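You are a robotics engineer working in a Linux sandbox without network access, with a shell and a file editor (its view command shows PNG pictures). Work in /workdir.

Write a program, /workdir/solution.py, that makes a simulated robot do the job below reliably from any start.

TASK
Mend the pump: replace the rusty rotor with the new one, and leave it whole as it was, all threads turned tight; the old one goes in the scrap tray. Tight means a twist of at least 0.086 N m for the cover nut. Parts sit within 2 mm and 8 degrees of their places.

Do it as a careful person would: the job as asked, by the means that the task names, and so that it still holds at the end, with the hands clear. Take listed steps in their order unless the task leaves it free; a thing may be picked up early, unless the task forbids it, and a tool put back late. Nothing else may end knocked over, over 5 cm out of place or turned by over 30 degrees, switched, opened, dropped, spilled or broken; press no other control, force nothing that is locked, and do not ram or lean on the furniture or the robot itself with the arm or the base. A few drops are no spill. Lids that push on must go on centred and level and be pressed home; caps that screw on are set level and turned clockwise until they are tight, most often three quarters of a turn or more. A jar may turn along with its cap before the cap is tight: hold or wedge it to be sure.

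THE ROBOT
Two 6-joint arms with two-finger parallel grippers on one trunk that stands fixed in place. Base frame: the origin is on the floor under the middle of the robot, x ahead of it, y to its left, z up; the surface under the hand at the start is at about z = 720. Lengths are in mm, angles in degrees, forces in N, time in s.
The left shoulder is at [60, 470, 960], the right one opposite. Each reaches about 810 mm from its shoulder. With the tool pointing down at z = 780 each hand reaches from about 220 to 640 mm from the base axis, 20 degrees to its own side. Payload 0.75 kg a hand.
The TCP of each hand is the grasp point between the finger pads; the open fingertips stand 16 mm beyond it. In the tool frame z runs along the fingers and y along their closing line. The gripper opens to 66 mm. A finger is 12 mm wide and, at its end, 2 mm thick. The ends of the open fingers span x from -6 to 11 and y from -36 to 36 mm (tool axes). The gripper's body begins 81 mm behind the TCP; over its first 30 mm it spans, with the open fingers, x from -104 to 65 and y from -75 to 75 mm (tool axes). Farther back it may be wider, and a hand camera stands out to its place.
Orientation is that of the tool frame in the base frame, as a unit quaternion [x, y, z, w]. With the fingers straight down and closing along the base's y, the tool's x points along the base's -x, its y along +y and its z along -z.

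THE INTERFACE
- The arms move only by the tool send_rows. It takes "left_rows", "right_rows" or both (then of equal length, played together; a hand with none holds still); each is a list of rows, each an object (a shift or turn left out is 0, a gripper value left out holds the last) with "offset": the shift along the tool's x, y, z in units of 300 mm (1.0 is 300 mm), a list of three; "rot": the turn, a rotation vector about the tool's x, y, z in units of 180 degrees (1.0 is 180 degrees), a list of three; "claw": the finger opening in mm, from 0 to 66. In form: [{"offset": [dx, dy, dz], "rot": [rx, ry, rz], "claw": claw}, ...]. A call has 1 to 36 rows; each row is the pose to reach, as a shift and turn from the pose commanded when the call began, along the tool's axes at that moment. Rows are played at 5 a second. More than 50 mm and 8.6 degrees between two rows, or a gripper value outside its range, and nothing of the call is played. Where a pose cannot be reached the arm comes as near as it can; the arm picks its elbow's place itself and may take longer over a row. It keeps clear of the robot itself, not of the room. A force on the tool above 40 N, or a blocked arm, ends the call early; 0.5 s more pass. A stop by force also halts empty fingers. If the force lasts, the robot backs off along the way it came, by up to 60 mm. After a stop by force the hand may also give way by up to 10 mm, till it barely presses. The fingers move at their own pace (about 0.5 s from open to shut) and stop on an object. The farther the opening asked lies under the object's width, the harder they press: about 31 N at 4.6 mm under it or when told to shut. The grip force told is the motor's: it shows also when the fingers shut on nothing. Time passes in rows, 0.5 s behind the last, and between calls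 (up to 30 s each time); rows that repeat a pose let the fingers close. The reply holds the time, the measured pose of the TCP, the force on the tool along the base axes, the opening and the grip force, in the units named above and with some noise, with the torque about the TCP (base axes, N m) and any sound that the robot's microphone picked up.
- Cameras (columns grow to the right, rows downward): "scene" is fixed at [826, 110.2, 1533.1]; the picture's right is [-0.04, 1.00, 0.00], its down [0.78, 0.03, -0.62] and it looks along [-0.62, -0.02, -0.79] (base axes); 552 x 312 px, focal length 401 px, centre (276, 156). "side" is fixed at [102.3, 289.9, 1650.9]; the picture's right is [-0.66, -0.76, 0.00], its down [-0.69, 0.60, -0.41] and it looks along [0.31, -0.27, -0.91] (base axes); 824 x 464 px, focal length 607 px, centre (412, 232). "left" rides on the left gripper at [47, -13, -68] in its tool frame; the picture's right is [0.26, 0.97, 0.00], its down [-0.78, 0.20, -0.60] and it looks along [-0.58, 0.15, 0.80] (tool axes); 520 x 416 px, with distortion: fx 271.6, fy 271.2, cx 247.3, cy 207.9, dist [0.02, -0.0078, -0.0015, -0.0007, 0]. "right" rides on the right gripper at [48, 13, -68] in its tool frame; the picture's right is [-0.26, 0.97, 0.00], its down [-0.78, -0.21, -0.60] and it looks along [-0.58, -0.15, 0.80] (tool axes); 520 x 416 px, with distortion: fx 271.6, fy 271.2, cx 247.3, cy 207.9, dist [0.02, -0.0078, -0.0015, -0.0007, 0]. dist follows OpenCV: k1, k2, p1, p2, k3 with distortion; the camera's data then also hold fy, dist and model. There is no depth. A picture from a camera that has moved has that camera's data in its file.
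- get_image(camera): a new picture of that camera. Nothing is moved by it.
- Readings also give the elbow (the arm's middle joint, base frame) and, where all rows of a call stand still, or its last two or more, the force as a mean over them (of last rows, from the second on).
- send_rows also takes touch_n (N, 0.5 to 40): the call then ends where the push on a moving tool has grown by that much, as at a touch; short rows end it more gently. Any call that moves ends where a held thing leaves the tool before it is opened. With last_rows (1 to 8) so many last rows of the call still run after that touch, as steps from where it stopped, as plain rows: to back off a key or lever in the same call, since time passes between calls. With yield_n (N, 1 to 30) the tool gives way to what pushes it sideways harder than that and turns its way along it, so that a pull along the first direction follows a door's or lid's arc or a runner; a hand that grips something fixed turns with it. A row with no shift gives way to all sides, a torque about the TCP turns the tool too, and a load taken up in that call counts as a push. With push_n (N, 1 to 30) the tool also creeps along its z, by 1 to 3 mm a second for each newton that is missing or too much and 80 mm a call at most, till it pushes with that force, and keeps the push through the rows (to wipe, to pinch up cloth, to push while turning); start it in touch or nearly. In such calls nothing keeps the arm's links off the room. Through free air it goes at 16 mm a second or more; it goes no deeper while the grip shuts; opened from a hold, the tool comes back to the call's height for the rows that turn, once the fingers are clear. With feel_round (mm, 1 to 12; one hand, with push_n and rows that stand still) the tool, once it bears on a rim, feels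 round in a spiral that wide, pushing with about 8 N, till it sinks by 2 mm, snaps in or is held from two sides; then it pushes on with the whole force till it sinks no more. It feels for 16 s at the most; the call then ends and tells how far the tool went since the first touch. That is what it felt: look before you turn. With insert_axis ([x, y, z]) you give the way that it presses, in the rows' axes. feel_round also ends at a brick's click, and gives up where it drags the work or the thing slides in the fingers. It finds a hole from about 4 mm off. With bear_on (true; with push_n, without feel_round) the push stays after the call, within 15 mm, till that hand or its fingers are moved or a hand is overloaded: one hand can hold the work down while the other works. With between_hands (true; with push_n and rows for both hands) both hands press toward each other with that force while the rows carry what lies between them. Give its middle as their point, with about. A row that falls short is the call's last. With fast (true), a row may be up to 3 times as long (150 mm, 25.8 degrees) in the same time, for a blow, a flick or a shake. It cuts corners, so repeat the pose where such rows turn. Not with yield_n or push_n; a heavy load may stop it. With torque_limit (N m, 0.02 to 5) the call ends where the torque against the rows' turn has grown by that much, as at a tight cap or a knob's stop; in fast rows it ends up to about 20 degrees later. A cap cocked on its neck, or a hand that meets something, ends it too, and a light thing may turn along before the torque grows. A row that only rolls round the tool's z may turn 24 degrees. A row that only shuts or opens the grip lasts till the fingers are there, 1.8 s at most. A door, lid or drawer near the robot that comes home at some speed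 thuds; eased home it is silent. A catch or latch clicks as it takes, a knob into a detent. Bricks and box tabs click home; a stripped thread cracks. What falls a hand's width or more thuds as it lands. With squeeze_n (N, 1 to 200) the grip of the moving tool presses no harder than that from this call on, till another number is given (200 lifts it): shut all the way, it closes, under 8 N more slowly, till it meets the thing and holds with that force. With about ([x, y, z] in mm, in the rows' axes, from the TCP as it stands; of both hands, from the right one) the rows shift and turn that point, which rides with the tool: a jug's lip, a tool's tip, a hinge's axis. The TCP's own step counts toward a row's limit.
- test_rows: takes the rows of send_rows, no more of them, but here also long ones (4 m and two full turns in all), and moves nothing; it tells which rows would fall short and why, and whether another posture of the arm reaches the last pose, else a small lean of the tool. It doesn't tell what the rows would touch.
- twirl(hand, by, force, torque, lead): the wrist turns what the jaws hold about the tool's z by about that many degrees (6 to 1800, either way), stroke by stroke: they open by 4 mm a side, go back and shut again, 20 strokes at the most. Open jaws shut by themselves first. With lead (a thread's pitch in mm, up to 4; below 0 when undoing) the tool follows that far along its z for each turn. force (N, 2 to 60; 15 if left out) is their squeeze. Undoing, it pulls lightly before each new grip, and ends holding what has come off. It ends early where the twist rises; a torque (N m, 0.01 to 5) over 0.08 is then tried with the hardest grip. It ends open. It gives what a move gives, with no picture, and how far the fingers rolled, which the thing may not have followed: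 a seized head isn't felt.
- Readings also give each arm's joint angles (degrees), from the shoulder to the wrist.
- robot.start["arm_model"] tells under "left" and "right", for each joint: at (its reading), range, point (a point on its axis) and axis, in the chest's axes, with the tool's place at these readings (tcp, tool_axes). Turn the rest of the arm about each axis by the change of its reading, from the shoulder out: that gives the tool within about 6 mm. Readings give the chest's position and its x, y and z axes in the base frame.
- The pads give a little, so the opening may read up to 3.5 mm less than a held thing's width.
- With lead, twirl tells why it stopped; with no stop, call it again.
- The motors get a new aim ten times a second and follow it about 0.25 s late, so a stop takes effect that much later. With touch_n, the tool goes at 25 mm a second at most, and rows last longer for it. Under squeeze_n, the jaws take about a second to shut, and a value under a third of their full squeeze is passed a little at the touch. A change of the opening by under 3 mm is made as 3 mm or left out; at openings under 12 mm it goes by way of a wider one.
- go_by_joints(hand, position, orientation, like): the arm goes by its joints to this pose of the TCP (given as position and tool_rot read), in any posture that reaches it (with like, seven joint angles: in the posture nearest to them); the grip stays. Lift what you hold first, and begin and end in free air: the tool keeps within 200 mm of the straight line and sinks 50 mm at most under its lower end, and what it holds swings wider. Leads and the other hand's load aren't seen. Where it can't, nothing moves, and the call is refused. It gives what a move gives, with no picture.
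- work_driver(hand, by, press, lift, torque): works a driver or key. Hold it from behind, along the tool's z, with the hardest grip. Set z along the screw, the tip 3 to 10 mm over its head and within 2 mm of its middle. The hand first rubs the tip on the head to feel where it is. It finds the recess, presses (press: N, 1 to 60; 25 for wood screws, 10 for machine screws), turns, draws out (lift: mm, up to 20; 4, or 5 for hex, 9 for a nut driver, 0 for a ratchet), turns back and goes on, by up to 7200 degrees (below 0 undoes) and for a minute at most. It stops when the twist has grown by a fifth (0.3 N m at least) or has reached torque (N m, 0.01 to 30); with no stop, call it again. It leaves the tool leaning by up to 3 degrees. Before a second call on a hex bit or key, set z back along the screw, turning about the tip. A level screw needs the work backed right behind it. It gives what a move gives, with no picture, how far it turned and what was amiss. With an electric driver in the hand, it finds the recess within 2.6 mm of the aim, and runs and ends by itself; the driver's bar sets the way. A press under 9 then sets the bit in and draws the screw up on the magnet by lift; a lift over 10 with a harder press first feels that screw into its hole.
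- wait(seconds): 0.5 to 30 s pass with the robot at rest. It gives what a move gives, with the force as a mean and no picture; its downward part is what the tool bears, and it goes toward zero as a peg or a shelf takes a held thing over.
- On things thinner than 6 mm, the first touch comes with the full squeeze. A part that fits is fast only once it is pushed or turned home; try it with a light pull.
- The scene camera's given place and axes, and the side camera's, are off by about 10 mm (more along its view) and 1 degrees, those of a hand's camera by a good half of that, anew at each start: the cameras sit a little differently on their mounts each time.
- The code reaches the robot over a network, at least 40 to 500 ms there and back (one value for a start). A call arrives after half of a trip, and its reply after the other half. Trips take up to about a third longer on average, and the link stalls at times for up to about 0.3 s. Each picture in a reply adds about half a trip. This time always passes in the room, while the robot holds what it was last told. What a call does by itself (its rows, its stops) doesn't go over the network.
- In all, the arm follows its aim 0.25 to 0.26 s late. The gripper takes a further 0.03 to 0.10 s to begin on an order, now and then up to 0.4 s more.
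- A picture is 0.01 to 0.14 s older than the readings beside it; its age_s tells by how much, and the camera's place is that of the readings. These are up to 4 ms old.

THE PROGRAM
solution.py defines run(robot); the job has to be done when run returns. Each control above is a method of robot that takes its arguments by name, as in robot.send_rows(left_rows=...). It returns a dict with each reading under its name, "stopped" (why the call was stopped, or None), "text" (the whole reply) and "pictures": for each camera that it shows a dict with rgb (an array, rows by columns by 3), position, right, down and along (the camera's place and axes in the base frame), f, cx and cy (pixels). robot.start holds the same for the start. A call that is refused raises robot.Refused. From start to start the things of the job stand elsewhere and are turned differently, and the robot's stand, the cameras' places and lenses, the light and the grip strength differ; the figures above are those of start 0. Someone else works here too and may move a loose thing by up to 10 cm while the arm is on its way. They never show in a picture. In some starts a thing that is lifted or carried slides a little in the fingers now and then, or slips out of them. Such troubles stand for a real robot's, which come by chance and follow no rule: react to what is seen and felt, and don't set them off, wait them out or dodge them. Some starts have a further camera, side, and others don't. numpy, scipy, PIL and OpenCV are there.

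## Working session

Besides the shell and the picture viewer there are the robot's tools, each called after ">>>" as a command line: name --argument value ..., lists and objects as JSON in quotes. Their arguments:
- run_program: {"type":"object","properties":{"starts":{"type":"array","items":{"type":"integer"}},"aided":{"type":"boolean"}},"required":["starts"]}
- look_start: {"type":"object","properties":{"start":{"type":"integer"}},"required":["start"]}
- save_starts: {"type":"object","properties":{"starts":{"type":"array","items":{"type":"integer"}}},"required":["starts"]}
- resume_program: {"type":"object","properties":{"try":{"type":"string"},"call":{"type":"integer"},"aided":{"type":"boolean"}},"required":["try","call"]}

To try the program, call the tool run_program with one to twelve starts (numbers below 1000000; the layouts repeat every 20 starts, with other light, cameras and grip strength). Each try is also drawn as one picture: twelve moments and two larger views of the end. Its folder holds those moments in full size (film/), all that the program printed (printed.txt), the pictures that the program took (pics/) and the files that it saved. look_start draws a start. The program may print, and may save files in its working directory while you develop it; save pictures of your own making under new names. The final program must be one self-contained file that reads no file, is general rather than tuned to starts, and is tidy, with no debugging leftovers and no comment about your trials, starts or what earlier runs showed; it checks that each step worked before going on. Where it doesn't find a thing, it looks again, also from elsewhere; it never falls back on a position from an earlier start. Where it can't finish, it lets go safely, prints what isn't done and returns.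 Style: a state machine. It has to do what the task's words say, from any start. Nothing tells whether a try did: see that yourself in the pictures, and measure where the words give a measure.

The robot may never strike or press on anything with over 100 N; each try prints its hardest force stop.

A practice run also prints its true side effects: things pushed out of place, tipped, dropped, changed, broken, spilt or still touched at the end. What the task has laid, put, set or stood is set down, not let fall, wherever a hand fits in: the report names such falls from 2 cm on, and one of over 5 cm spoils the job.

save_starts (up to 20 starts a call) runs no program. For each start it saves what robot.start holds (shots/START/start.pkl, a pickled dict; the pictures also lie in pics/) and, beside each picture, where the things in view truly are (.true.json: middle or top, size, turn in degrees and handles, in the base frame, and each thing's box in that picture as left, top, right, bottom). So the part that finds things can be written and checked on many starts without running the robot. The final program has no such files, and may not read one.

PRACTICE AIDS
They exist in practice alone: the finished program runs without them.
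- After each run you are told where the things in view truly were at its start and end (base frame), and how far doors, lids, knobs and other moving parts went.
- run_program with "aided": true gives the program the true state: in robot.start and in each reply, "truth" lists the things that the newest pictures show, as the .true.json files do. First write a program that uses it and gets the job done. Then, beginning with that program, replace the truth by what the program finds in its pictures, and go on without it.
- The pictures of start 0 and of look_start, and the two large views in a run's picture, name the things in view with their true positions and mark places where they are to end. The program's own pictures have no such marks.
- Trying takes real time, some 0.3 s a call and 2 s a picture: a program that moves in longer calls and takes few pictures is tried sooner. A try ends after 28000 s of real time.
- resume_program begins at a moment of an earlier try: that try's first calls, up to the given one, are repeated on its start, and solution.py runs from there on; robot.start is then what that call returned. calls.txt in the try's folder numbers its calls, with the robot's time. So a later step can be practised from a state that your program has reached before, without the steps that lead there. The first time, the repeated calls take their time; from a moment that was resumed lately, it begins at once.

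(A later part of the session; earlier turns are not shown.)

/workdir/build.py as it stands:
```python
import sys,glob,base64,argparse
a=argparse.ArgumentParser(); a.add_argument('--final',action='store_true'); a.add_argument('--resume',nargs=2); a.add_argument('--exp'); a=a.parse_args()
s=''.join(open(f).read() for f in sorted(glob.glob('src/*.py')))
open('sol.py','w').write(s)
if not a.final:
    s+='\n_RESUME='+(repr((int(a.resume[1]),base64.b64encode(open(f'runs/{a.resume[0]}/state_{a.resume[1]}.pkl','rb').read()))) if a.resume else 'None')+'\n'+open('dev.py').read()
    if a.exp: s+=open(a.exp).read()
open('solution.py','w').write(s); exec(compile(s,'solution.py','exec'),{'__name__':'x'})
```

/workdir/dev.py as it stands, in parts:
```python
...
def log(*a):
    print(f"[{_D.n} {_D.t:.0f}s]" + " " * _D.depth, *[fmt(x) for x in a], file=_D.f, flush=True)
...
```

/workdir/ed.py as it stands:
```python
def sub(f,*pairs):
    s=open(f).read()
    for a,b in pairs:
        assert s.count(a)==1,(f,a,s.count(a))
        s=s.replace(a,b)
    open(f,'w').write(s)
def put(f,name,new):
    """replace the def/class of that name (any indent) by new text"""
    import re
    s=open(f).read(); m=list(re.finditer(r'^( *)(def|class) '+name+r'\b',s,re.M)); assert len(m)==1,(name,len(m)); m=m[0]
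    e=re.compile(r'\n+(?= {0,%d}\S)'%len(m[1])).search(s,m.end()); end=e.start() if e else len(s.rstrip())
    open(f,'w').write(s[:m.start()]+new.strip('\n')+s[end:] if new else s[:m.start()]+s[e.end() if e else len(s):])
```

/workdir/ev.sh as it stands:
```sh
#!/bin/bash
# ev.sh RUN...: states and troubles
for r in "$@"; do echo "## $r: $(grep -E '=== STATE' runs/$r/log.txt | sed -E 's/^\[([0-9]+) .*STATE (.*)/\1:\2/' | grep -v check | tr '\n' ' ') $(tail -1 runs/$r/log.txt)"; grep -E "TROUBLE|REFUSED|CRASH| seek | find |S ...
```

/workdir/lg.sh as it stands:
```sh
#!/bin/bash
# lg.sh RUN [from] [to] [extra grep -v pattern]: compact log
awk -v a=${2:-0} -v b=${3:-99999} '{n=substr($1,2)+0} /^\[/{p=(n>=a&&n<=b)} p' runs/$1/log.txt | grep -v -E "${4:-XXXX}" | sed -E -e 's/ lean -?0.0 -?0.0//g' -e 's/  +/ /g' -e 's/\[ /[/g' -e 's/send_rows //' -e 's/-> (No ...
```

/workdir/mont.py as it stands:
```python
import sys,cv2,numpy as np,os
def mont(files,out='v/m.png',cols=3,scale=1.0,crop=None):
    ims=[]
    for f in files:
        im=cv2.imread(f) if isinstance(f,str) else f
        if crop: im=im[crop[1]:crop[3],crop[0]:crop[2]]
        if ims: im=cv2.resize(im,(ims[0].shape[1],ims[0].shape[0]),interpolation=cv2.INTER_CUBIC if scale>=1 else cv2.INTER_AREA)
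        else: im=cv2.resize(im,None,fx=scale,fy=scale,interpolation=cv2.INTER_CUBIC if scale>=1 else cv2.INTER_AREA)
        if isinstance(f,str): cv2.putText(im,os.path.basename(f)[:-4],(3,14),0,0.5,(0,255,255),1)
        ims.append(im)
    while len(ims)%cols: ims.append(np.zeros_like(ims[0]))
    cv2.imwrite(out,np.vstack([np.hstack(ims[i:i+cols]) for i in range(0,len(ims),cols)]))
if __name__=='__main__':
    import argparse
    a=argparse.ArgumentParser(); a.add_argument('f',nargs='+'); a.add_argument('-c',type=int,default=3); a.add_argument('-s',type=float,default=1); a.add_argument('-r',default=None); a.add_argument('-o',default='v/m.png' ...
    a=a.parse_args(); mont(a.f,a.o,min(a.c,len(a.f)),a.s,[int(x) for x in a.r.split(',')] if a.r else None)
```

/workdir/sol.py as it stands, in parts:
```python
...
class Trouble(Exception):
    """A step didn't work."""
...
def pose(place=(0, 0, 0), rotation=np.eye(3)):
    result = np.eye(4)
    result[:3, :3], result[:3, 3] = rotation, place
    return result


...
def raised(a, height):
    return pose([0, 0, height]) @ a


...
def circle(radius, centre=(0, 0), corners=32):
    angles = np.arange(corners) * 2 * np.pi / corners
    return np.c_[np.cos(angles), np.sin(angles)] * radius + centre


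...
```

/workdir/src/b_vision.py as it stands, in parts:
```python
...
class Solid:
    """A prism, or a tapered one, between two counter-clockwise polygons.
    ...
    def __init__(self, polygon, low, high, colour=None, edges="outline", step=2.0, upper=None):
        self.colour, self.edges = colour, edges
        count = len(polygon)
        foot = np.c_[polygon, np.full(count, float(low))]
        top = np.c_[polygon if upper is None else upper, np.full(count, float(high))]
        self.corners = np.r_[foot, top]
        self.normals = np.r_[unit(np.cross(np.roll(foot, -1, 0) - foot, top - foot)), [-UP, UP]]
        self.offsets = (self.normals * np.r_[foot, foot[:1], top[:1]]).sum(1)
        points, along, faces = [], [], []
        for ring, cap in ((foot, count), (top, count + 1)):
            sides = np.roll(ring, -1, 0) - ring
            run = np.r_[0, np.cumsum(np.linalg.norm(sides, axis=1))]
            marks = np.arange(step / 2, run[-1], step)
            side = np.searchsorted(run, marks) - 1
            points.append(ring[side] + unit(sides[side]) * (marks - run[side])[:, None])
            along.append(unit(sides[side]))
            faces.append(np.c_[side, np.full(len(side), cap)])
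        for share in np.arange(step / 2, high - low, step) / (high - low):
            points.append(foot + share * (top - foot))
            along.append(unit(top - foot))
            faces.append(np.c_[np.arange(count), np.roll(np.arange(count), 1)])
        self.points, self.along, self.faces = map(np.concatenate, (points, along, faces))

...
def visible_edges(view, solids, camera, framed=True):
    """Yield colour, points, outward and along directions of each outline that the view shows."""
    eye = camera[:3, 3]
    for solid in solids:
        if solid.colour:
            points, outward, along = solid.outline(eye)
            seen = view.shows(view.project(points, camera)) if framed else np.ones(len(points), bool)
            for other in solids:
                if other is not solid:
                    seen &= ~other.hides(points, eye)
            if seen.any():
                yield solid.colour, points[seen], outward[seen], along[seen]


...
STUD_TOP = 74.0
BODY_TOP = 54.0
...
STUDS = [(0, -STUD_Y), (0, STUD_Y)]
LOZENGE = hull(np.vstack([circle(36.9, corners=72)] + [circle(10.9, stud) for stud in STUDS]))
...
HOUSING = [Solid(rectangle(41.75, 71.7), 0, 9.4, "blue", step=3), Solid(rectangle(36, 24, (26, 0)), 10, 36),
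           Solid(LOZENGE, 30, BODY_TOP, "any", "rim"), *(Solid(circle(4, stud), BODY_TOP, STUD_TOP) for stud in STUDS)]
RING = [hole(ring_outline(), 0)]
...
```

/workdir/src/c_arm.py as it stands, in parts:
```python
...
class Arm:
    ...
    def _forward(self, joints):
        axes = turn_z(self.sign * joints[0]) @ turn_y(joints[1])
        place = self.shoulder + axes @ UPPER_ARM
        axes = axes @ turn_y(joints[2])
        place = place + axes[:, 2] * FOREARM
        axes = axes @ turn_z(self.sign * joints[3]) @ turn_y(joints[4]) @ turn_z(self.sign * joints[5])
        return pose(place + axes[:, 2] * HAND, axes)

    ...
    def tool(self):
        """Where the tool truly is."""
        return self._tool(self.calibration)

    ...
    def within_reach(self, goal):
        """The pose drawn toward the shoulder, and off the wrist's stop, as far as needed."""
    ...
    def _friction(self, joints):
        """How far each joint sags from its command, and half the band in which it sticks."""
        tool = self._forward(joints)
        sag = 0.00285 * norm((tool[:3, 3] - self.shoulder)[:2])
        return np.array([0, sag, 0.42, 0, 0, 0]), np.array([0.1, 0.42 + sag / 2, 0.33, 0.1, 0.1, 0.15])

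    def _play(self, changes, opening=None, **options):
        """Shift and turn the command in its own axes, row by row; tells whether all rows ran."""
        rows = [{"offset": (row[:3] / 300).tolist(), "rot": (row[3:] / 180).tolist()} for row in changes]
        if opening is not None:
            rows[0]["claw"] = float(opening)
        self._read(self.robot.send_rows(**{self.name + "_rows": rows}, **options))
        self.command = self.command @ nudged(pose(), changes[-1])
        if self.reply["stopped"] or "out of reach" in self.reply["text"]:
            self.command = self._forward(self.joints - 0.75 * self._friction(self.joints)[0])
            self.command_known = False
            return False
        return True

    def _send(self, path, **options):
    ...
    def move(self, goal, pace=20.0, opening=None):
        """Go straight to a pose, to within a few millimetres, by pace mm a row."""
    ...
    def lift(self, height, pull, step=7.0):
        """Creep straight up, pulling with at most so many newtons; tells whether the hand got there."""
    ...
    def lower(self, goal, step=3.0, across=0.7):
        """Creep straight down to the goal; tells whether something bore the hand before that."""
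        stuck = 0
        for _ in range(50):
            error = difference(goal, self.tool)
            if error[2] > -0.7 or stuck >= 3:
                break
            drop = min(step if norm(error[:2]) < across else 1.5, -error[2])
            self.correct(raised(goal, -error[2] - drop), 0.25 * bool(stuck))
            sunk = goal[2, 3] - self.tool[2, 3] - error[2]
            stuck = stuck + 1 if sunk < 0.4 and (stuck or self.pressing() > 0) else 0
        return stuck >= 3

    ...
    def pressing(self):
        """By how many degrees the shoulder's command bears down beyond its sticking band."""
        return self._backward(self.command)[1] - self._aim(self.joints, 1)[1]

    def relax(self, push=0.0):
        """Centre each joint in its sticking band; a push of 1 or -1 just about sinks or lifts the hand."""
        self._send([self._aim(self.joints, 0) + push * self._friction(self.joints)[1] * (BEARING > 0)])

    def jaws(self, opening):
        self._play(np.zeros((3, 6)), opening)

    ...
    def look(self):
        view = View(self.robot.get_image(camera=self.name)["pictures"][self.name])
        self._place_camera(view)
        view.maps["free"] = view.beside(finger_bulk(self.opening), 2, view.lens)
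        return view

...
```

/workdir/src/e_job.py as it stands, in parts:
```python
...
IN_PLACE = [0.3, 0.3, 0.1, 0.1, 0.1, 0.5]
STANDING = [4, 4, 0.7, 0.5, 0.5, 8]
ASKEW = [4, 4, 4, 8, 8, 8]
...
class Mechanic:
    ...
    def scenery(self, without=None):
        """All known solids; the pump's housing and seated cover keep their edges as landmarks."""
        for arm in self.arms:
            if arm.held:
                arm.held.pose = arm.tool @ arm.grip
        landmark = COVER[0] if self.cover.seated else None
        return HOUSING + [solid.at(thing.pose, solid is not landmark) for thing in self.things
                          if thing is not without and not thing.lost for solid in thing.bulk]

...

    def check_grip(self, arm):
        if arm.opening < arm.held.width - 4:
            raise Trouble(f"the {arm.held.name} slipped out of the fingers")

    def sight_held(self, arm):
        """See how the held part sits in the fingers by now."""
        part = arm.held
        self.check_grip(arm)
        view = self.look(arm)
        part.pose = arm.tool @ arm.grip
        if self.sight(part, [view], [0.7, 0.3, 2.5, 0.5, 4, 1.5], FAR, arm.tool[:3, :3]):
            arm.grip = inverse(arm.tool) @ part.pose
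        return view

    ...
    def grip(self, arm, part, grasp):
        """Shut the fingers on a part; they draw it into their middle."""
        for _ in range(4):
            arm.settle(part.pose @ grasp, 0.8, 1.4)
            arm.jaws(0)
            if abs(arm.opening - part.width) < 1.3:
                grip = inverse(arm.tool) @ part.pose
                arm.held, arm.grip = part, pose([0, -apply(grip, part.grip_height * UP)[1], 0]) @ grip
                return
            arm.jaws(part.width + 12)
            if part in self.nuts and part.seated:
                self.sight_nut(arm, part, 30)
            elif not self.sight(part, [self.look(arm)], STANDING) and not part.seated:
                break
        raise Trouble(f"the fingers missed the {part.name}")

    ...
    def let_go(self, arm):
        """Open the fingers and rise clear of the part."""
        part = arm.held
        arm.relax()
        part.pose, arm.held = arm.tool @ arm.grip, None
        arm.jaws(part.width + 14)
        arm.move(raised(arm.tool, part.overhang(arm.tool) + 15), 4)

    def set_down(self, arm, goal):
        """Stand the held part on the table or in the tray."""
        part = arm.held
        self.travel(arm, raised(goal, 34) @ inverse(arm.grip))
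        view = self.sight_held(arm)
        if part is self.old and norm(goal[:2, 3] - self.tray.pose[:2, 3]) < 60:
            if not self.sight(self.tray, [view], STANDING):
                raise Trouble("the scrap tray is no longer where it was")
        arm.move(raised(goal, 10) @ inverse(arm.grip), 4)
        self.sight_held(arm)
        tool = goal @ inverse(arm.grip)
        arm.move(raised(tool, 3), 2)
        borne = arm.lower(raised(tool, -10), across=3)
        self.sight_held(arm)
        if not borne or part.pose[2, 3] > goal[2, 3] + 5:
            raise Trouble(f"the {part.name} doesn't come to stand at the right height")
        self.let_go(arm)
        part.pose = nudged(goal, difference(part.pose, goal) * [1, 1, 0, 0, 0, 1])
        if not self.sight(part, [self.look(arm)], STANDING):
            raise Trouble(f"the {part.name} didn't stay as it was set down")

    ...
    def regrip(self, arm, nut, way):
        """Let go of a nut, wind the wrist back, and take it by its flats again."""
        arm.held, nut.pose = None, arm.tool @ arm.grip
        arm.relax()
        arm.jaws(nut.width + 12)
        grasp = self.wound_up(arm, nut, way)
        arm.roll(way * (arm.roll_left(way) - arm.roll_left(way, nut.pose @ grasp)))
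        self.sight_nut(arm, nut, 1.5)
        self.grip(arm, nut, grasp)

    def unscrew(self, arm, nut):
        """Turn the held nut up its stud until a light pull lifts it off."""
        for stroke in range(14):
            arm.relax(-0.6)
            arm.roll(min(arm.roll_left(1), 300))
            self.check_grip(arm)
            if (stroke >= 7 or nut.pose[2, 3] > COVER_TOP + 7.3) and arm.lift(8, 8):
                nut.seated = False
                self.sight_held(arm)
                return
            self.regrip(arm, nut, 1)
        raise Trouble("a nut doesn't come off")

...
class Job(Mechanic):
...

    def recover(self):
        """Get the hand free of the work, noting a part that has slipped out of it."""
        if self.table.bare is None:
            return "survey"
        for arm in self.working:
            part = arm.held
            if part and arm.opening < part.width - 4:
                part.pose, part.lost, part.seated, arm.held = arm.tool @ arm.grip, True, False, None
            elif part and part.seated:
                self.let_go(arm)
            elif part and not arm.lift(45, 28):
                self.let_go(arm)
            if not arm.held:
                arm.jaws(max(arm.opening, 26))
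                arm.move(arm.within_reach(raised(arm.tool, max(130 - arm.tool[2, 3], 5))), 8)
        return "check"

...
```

```bash
cd /workdir && ./lg.sh 020_start33 279 285 | grep -E '\] \. |TRUTH'; ./lg.sh 020_start33 315 327 | grep -E '\] \. |TRUTH|SAYS'; ./lg.sh 020_start33 350 366 | grep -E '\] \. |TRUTH|SAYS'; ./lg.sh 020_start33 449 471 '  fit |  \. | correct ' | cut -c1-170; python show.py 020_start33 451 453 467 471 -c 4 -s 1.5 -r 130,40,390,300
```

```text
[279 457s] . right [367.6, 21.8, 801.2] F [-2.8, -5.3, 2.6] T [0.14, -0.16, 0.0] w 27.50 23.40
[280 459s] . right [367.4, 21.1, 803.1] F [6.3, 10.2, -4.7] T [0.15, -0.08, -0.03] w 27.50 22.90
[281 460s] . right [367.4, 21.1, 809.1] F [1.2, 1.4, -4.4] T [0.2, -0.1, 0.03] w 27.50 22.60
[282 462s] . right [367.4, 21.8, 813.8] F [6.4, 7.9, -3.9] T [0.0, -0.09, 0.0] w 27.50 23.10
[283 464s] . right [367.6, 21.5, 820.6] F [4.4, 7.1, -3.0] T [0.13, -0.14, 0.01] w 27.50 23.00
[284 465s] . right [367.8, 21.7, 829.3] F [3.3, 5.7, 0.1] T [0.11, -0.08, 0.0] w 12.90 24.00
[285 466s] . right [367.8, 22.5, 835.5] F [-0.2, 1.0, 1.1] T [0.04, -0.02, 0.0] w 0.00 14.00
[315 512s] . right [365.2, 25.3, 805.4] F [2.8, 5.3, -0.5] T [-0.04, 0.06, 0.01] w 27.50 22.70
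[316 514s] . right [365.5, 26.0, 810.5] F [5.1, 9.6, -3.3] T [-0.16, 0.09, -0.05] w 27.50 22.90
[317 516s] . right [364.5, 24.6, 817.6] F [0.7, 0.9, 0.0] T [0.15, -0.05, -0.03] w 13.30 22.80
[318 517s] . right [364.5, 25.0, 819.5] F [2.8, 5.0, -5.6] T [0.08, 0.01, -0.01] w 13.10 22.80
[319 519s] . right [364.7, 25.0, 825.0] F [2.2, 3.5, -5.7] T [0.1, -0.1, 0.0] w 13.10 23.10
[320 520s] . right [365.1, 25.1, 831.6] F [1.9, 2.9, -5.8] T [0.13, -0.03, 0.0] w 13.10 22.90
[321 522s] . right [366.2, 26.4, 841.7] F [6.7, 11.5, -2.7] T [-0.15, 0.07, 0.03] w 13.10 22.70
[322 524s] . right [366.3, 26.5, 847.2] F [5.1, 8.5, -4.5] T [0.11, -0.09, 0.02] w 13.10 22.90
[323 525s] . right [364.1, 24.2, 850.2] F [2.1, 4.9, -4.5] T [0.1, -0.11, 0.01] w 13.10 22.90
[324 527s] . right [364.6, 24.7, 856.2] F [0.4, 2.0, -2.5] T [0.14, -0.07, -0.01] w 26.20 0.10
[325 528s] . right [365.0, 25.3, 863.1] F [-0.4, -0.8, -3.4] T [0.14, -0.05, -0.02] w 26.20 0.10
[326 529s] . right [368.9, 26.2, 892.5] F [-6.7, -10.1, -1.6] T [0.18, -0.09, -0.02] w 66.00 0.20
[327 529s] TRUTH pump cover [0. 1. 66.] y-90.0 t0; rusty rotor [0. 0. 61.] y-89.0 t0
[350 566s] . right [364.8, 25.0, 809.1] F [2.7, 3.3, -6.3] T [0.17, -0.12, -0.02] w 27.50 22.40
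[351 567s] . right [364.7, 25.0, 816.8] F [5.8, 9.2, -3.9] T [0.13, -0.05, 0.0] w 27.50 22.70
[352 569s] . right [364.8, 24.8, 823.5] F [6.7, 9.9, -3.0] T [0.03, -0.02, -0.02] w 27.50 23.10
[353 570s] . right [365.3, 25.2, 830.6] F [5.5, 10.7, -2.8] T [-0.1, 0.1, -0.03] w 27.50 23.00
[354 572s] . right [365.3, 24.9, 833.6] F [0.1, 0.4, -3.9] T [0.15, -0.09, -0.02] w 27.50 23.40
[355 574s] . right [365.6, 26.2, 841.6] F [0.1, -0.3, -4.8] T [0.13, -0.1, -0.01] w 27.50 22.90
[356 575s] . right [364.1, 25.2, 849.7] F [1.5, -0.1, -3.8] T [0.16, 0.02, -0.01] w 27.50 22.80
[357 575s] TRUTH pump cover [-1. 0. 113.] y-90.0 t1
[358 577s] . right [364.5, 25.1, 850.9] F [-0.6, -0.4, -3.0] T [0.07, -0.02, 0.01] w 27.50 22.90
[359 578s] . right [365.4, 26.7, 857.8] F [-2.6, -4.4, -2.4] T [0.16, -0.1, -0.01] w 27.50 22.40
[360 583s] . right [284.6, -151.5, 851.0] F [3.3, 5.6, -4.0] T [-0.09, 0.07, 0.02] w 27.50 23.00
[361 585s] . right [285.2, -152.9, 781.0] F [-0.7, 0.3, 1.8] T [-0.14, 0.13, -0.02] w 27.50 22.60
[362 585s] TRUTH pump cover [-85. -181. 46.] y135.0 t0
[363 587s] . right [282.5, -153.9, 756.6] F [-1.3, -1.4, 0.2] T [-0.12, 0.1, 0.0] w 27.50 23.10
[364 587s] TRUTH pump cover [-87. -182. 21.] y135.0 t1
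[365 589s] . right [285.3, -151.6, 750.4] F [-2.0, -3.1, 1.0] T [-0.1, 0.09, -0.01] w 27.50 23.10
[366 590s] . right [285.2, -150.0, 747.0] F [-2.8, -3.2, 7.9] T [-0.17, 0.18, 0.0] w 27.50 22.50
[449 710s] move left <2.2 -0.3 129.2 yaw -14 lean -1.6 0.6 v> 12 None at <0.8 0.1 122.4 yaw -15 lean -1.2 -0.1 v> press -3.29
[450 711s] move left <2.2 -0.3 115.5 yaw -14 lean -1.6 0.6 v> 12 None at <1.4 -0.5 116.5 yaw -14 lean -1.8 0.6 v> press -0.55
[450 711s] travel left <2.2 -0.3 115.5 yaw -14 lean -1.6 0.6 v> -> None
[451 711s] TRUTH rotor [-2. 0. 95.] y0.0 t2
[451 711s] posefit [view451] 84 0.65 <-0.6 -0.6 64.5 yaw 90 lean -2.6 0.4> new rotor [-0.27 0.09 -1.65 -0.31 -2.46 0.36]
[451 711s] sight new rotor [view451] [0.70 0.30 2.50 0.50 4 1.50] [12 8 5 3 2 2] array(3, 3) -> True
[451 711s] sight_held left -> view451
[452 714s] move left <4.2 -0.6 101.7 yaw -14 lean 0.8 0.3 v> 2 at <1.7 -1.2 98.6 yaw -14 lean 0.8 -0.1 v> press -0.29
[453 714s] TRUTH rotor [-2. 0. 78.] y0.0 t1
[453 714s] posefit [view453] 91 0.71 <-2.4 0.1 47.6 yaw 90 lean -0.4 -0.5> new rotor [0.1 0.08 -0.57 -0.11 -0.37 -0.02]
[453 714s] sight new rotor [view453] [0.70 0.30 2.50 0.50 4 1.50] [12 8 5 3 2 2] array(3, 3) -> True
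[453 714s] sight_held left -> view453
[455 716s] settle left <4.6 -0.7 97.6 yaw -14 lean 1.2 0.3 v> 0.50 2 at <4.6 -0.8 97.2 yaw -14 lean 1.4 0.0 v> press -2.57
[466 729s] lower left <4.6 -0.7 77.1 yaw -14 lean 1.2 0.3 v> -> False at <5.0 -1.0 77.6 yaw -14 lean 1.5 -0.1 v> press 0.82
[467 729s] TRUTH rotor [0. 0. 61.] y-1.0 t0
[467 729s] posefit [view467] 14 0.23 <0.2 -0.2 28.3 yaw 90 lean 0.4 -0.4> new rotor [0.02 0.01 -1.59 -0.03 0.1 0.02]
[467 729s] sight new rotor [view467] [0.70 0.30 2.50 0.50 4 1.50] [12 8 5 3 2 2] array(3, 3) -> False
[467 729s] sight_held left -> view467
[467 729s] insert left <0.0 0.0 30.0 yaw 90> 14 2.50 2.50 -> None
[468 730s] relax left at <4.9 -1.3 77.5 yaw -14 lean 1.4 -0.1 v> press -1.18
[470 734s] move left <4.5 -1.4 118.8 yaw -14 lean 1.5 -0.1 v> 4 at <2.6 -1.2 113.3 yaw -14 lean 1.7 -0.4 v> press -2.82
[470 734s] let_go left -> None
[471 734s] posefit [view471] 103 0.73 <0.0 0.3 30.0 yaw 90 lean -0.0 0.1> new rotor [0.05 0.3 0.02 -0.08 -0.03 0.08]
[471 734s] sight new rotor [view471] [0.40 0.40 1.00 0.20 0.20 1.00] -> True
[471 734s] note_seated new rotor -> None
[471 734s] leave_seated left <0.0 0.0 30.0 yaw 90> -> None
[471 734s] fit_new_rotor -> check
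[471 734s] === STATE check
```

View /workdir/v/m.png

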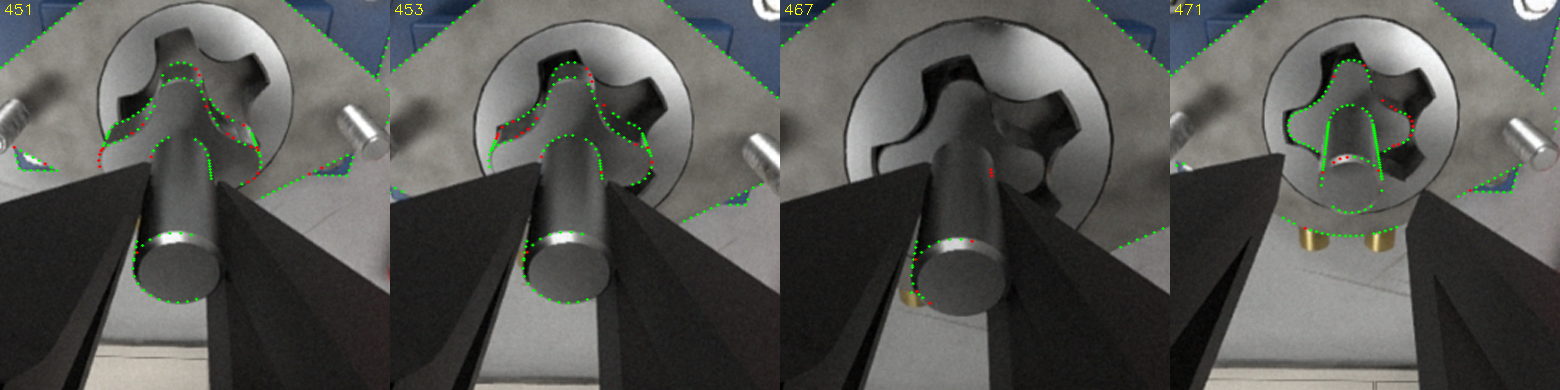

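```bash
cd /workdir && python - <<'EOF'
import re,glob
for run in ['020_start27','020_start33','017_start22','017_start25','017_start30','017_start31']:
    L=open(f'runs/{run}/log.txt').read().split('\n'); seq=[]
    for l in L:
        m=re.search(r'\. send_rows.*? \[(\S+), (\S+), (\S+)\] F \[\S+ \S+ (\S+)\]',l)
        if m: seq.append((float(m[3]),float(m[4])))
        if re.search(r'\] +(move|settle) ',l): seq=seq[-1:]
        if re.search(r'\] +lower ',l): print(run[-2:],' '.join(f"{z-seq[-1][0]:.1f}/{f:.0f}" for z,f in seq[-11:]), 'True' in l)
EOF
```

```text
27 3.8/2 1.0/2 0.4/9 0.1/15 0.0/15 0.0/12 True
27 3.9/1 0.4/2 0.2/5 0.2/7 0.0/8 True
27 1.5/1 0.3/4 0.2/5 0.2/6 0.0/10 True
27 0.3/-1 0.2/5 0.2/5 0.0/6 True
27 16.2/-0 13.3/-0 10.3/1 7.1/0 5.6/1 4.9/1 0.9/1 0.4/6 0.2/11 0.1/10 0.0/14 True
27 17.1/-0 14.6/1 11.2/1 8.5/1 6.5/2 2.2/1 0.9/5 0.4/9 0.0/16 0.0/12 0.0/13 True
27 7.2/1 5.6/2 2.4/2 0.3/0 0.2/10 0.1/14 0.0/14 True
27 6.5/0 4.6/4 4.3/8 1.5/1 0.5/11 0.3/15 0.2/15 0.0/15 True
33 1.7/3 0.0/5 0.1/8 0.1/9 0.0/13 True
33 2.8/2 0.2/11 0.2/8 0.1/10 0.0/14 True
33 5.1/1 1.7/8 1.4/8 1.3/9 0.7/9 0.2/16 0.1/21 0.1/16 0.0/17 True
33 0.0/7 -0.1/7 0.0/12 0.0/13 True
33 13.9/1 9.1/-0 4.6/1 4.1/8 4.1/9 4.1/12 3.5/12 3.2/13 2.4/13 1.1/14 0.0/14 False
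33 21.0/-0 16.2/1 12.8/1 7.9/0 3.5/2 2.0/10 1.6/11 0.0/6 0.0/11 0.0/11 0.0/9 True
33 6.9/1 2.9/2 0.3/3 0.2/9 0.1/12 0.0/12 True
33 7.0/-3 7.0/-2 3.0/2 0.3/4 0.2/10 0.2/11 0.0/11 True
22 4.0/2 0.9/3 0.1/11 0.1/8 0.1/11 0.0/10 True
22 3.1/2 0.6/2 0.6/6 0.2/8 0.0/9 0.0/11 True
22 3.5/1 2.0/2 0.7/6 0.3/13 0.2/12 0.0/11 True
22 3.1/0 0.4/1 0.4/4 0.1/6 0.0/8 True
22 14.5/-2 11.4/1 8.1/3 3.6/2 0.5/6 0.2/7 0.0/7 0.0/6 True
22 22.3/1 18.0/-0 15.7/0 11.8/1 8.3/1 4.7/1 1.2/3 0.6/5 0.5/11 0.3/11 0.0/11 True
22 5.5/2 3.3/2 2.3/6 2.2/8 2.0/13 1.5/13 0.9/15 0.0/19 0.0/22 0.0/16 0.0/19 True
22 8.5/0 4.9/1 4.1/5 4.1/6 0.2/2 0.1/7 0.1/9 0.0/12 True
25 5.3/1 2.2/2 0.4/4 0.2/6 -0.2/5 0.0/8 True
25 3.8/2 0.0/4 0.0/5 0.1/4 0.0/6 True
25 3.6/1 1.8/2 1.3/7 0.8/11 0.3/13 -0.1/18 0.0/14 0.0/18 True
25 3.2/1 0.4/3 0.3/8 0.1/12 0.0/13 True
25 15.1/-3 14.3/0 10.4/1 9.0/0 5.5/1 3.4/2 0.1/0 0.0/6 0.0/4 0.0/8 True
25 21.7/1 18.6/1 15.8/2 10.0/1 7.2/1 5.8/1 2.2/1 0.7/4 0.4/4 0.0/8 0.0/15 True
25 9.5/2 5.0/2 3.4/2 1.0/4 1.0/8 0.6/14 0.2/12 0.1/15 0.0/14 0.0/14 True
25 7.9/2 3.8/2 2.4/2 0.1/7 0.1/12 0.0/10 0.0/12 True
30 3.3/2 0.0/7 0.0/5 0.0/7 0.0/8 True
30 3.1/2 0.1/4 0.1/7 0.0/7 0.0/10 True
30 2.3/-0 0.1/3 0.0/5 0.0/5 0.0/6 True
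30 2.6/1 -0.1/4 0.2/10 0.2/10 0.0/10 True
30 4.3/5 4.2/6 4.1/6 3.3/5 3.2/12 3.0/12 1.6/17 0.3/17 0.2/17 0.2/16 0.0/16 True
30 21.9/1 19.4/2 15.6/2 11.6/0 7.6/1 4.4/1 2.2/2 0.2/6 0.1/9 0.1/14 0.0/16 True
30 8.3/2 6.3/2 3.1/3 0.3/7 0.3/10 0.2/17 0.0/15 True
30 7.1/-0 4.6/2 1.7/2 0.5/9 0.5/9 0.1/10 0.1/13 0.1/14 0.0/16 True
31 1.5/2 0.0/3 -0.2/13 -0.2/10 0.0/10 True
31 4.3/2 2.1/1 0.3/5 0.3/9 0.1/6 0.0/10 True
31 4.5/1 2.1/10 1.7/14 1.6/15 1.4/13 0.9/13 0.2/21 0.1/26 0.0/29 0.0/31 True
31 0.3/-0 0.0/4 0.0/6 0.0/10 True
31 15.1/-3 11.0/2 8.0/1 4.1/1 0.2/5 0.1/5 0.0/9 0.0/11 True
31 23.4/-0 18.3/1 17.6/2 13.9/1 10.5/1 6.8/0 2.9/1 0.8/4 0.5/12 0.1/12 0.0/13 True
31 6.7/-3 4.2/2 4.3/8 1.4/1 0.0/3 0.0/6 -0.1/13 0.0/10 True
31 10.9/1 6.7/2 2.7/5 2.5/12 2.4/11 1.5/15 0.8/15 0.6/15 0.0/21 False
```

```bash
cd /workdir && python - <<'EOF'
from ed import *
f='src/c_arm.py'
sub(f,
("""            stuck = stuck + 1 if sunk < 0.4 and (stuck or self.pressing() > 0) else 0
""","""            if sunk < 1.3 and self.pull < -9:
                stuck += 2
            else:
                stuck = stuck + 1 if sunk < 0.4 and (stuck or self.pressing() > 0) else 0
"""),
("""        if self.reply["stopped"] or "out of reach" in self.reply["text"]:
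            self.command = self._forward(self.joints - 0.75 * self._friction(self.joints)[0])
            self.command_known = False
            return False
        return True
""","""        ran = not self.reply["stopped"] and "out of reach" not in self.reply["text"]
        if not ran:
            self.command = self._forward(self.joints - 0.75 * self._friction(self.joints)[0])
            self.command_known = False
        if self.held and self.opening < self.held.width - 3:
            part = self.release()
            part.lost, part.seated = True, False
            raise Trouble(f"the {part.name} slipped out of the fingers")
        return ran
"""),
("""    # Sight
""","""    def release(self):
        \"\"\"Count the held part as left where it is now, and give it.\"\"\"
        part, self.held = self.held, None
        part.pose = self.tool @ self.grip
        return part

    # Sight
"""))
f='src/e_job.py'
put(f,'check_grip','')
sub(f,
("""        self.check_grip(arm)
        view = self.look(arm)""","""        view = self.look(arm)"""),
("""            if arm.held:
                self.check_grip(arm)
""",""),
("""            self.check_grip(arm)
            if (stroke""","""            if (stroke"""),
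("""                self.check_grip(arm)
""",""),
("arm.jaws(0)","arm.jaws(part.width - 12)"),
("""        part = arm.held
        arm.relax()
        part.pose, arm.held = arm.tool @ arm.grip, None
""","""        arm.relax()
        part = arm.release()
"""),
("        arm.held, nut.pose = None, arm.tool @ arm.grip\n","        arm.release()\n"),
("STANDING = [4, 4, 0.7, 0.5, 0.5, 8]","STANDING = [4, 4, 0.1, 0.1, 0.1, 8]"),
("""        borne = arm.lower(raised(tool, -10), across=3)
        self.sight_held(arm)
        if not borne or part.pose[2, 3] > goal[2, 3] + 5:""","""        arm.lower(raised(tool, -10), across=3)
        self.sight_held(arm)
        if not -8 < part.pose[2, 3] - goal[2, 3] < 5:"""))
put(f,'recover','''
    def recover(self):
        """Get the hand free of the work, with the part that it holds unless that is fast."""
        if self.table.bare is None:
            return "survey"
        for arm in self.working:
            if arm.held and (arm.held.seated or not arm.lift(45, 28)):
                self.let_go(arm)
            if not arm.held:
                arm.jaws(max(arm.opening, 26))
                arm.move(arm.within_reach(raised(arm.tool, max(130 - arm.tool[2, 3], 5))), 8)
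        return "check"
''')
sub('src/b_vision.py',
("self.colour, self.edges = colour, edges","self.colour, self.edges, self.flat = colour, edges, high - low < 0.1"),
("if other is not solid:","if other is not solid and not other.flat:"),
('''Solid(LOZENGE, 30, BODY_TOP, "any", "rim"), *(Solid(circle(4, stud), BODY_TOP, STUD_TOP) for stud in STUDS)]''',
 '''Solid(LOZENGE, 30, BODY_TOP - 4.5), contour(LOZENGE, BODY_TOP, 2),
           *(Solid(circle(4, stud), BODY_TOP, STUD_TOP) for stud in STUDS)]'''))
EOF
sed -i 's/\bhole(/contour(/g' src/b_vision.py && python build.py
```

```text
(no output)
```

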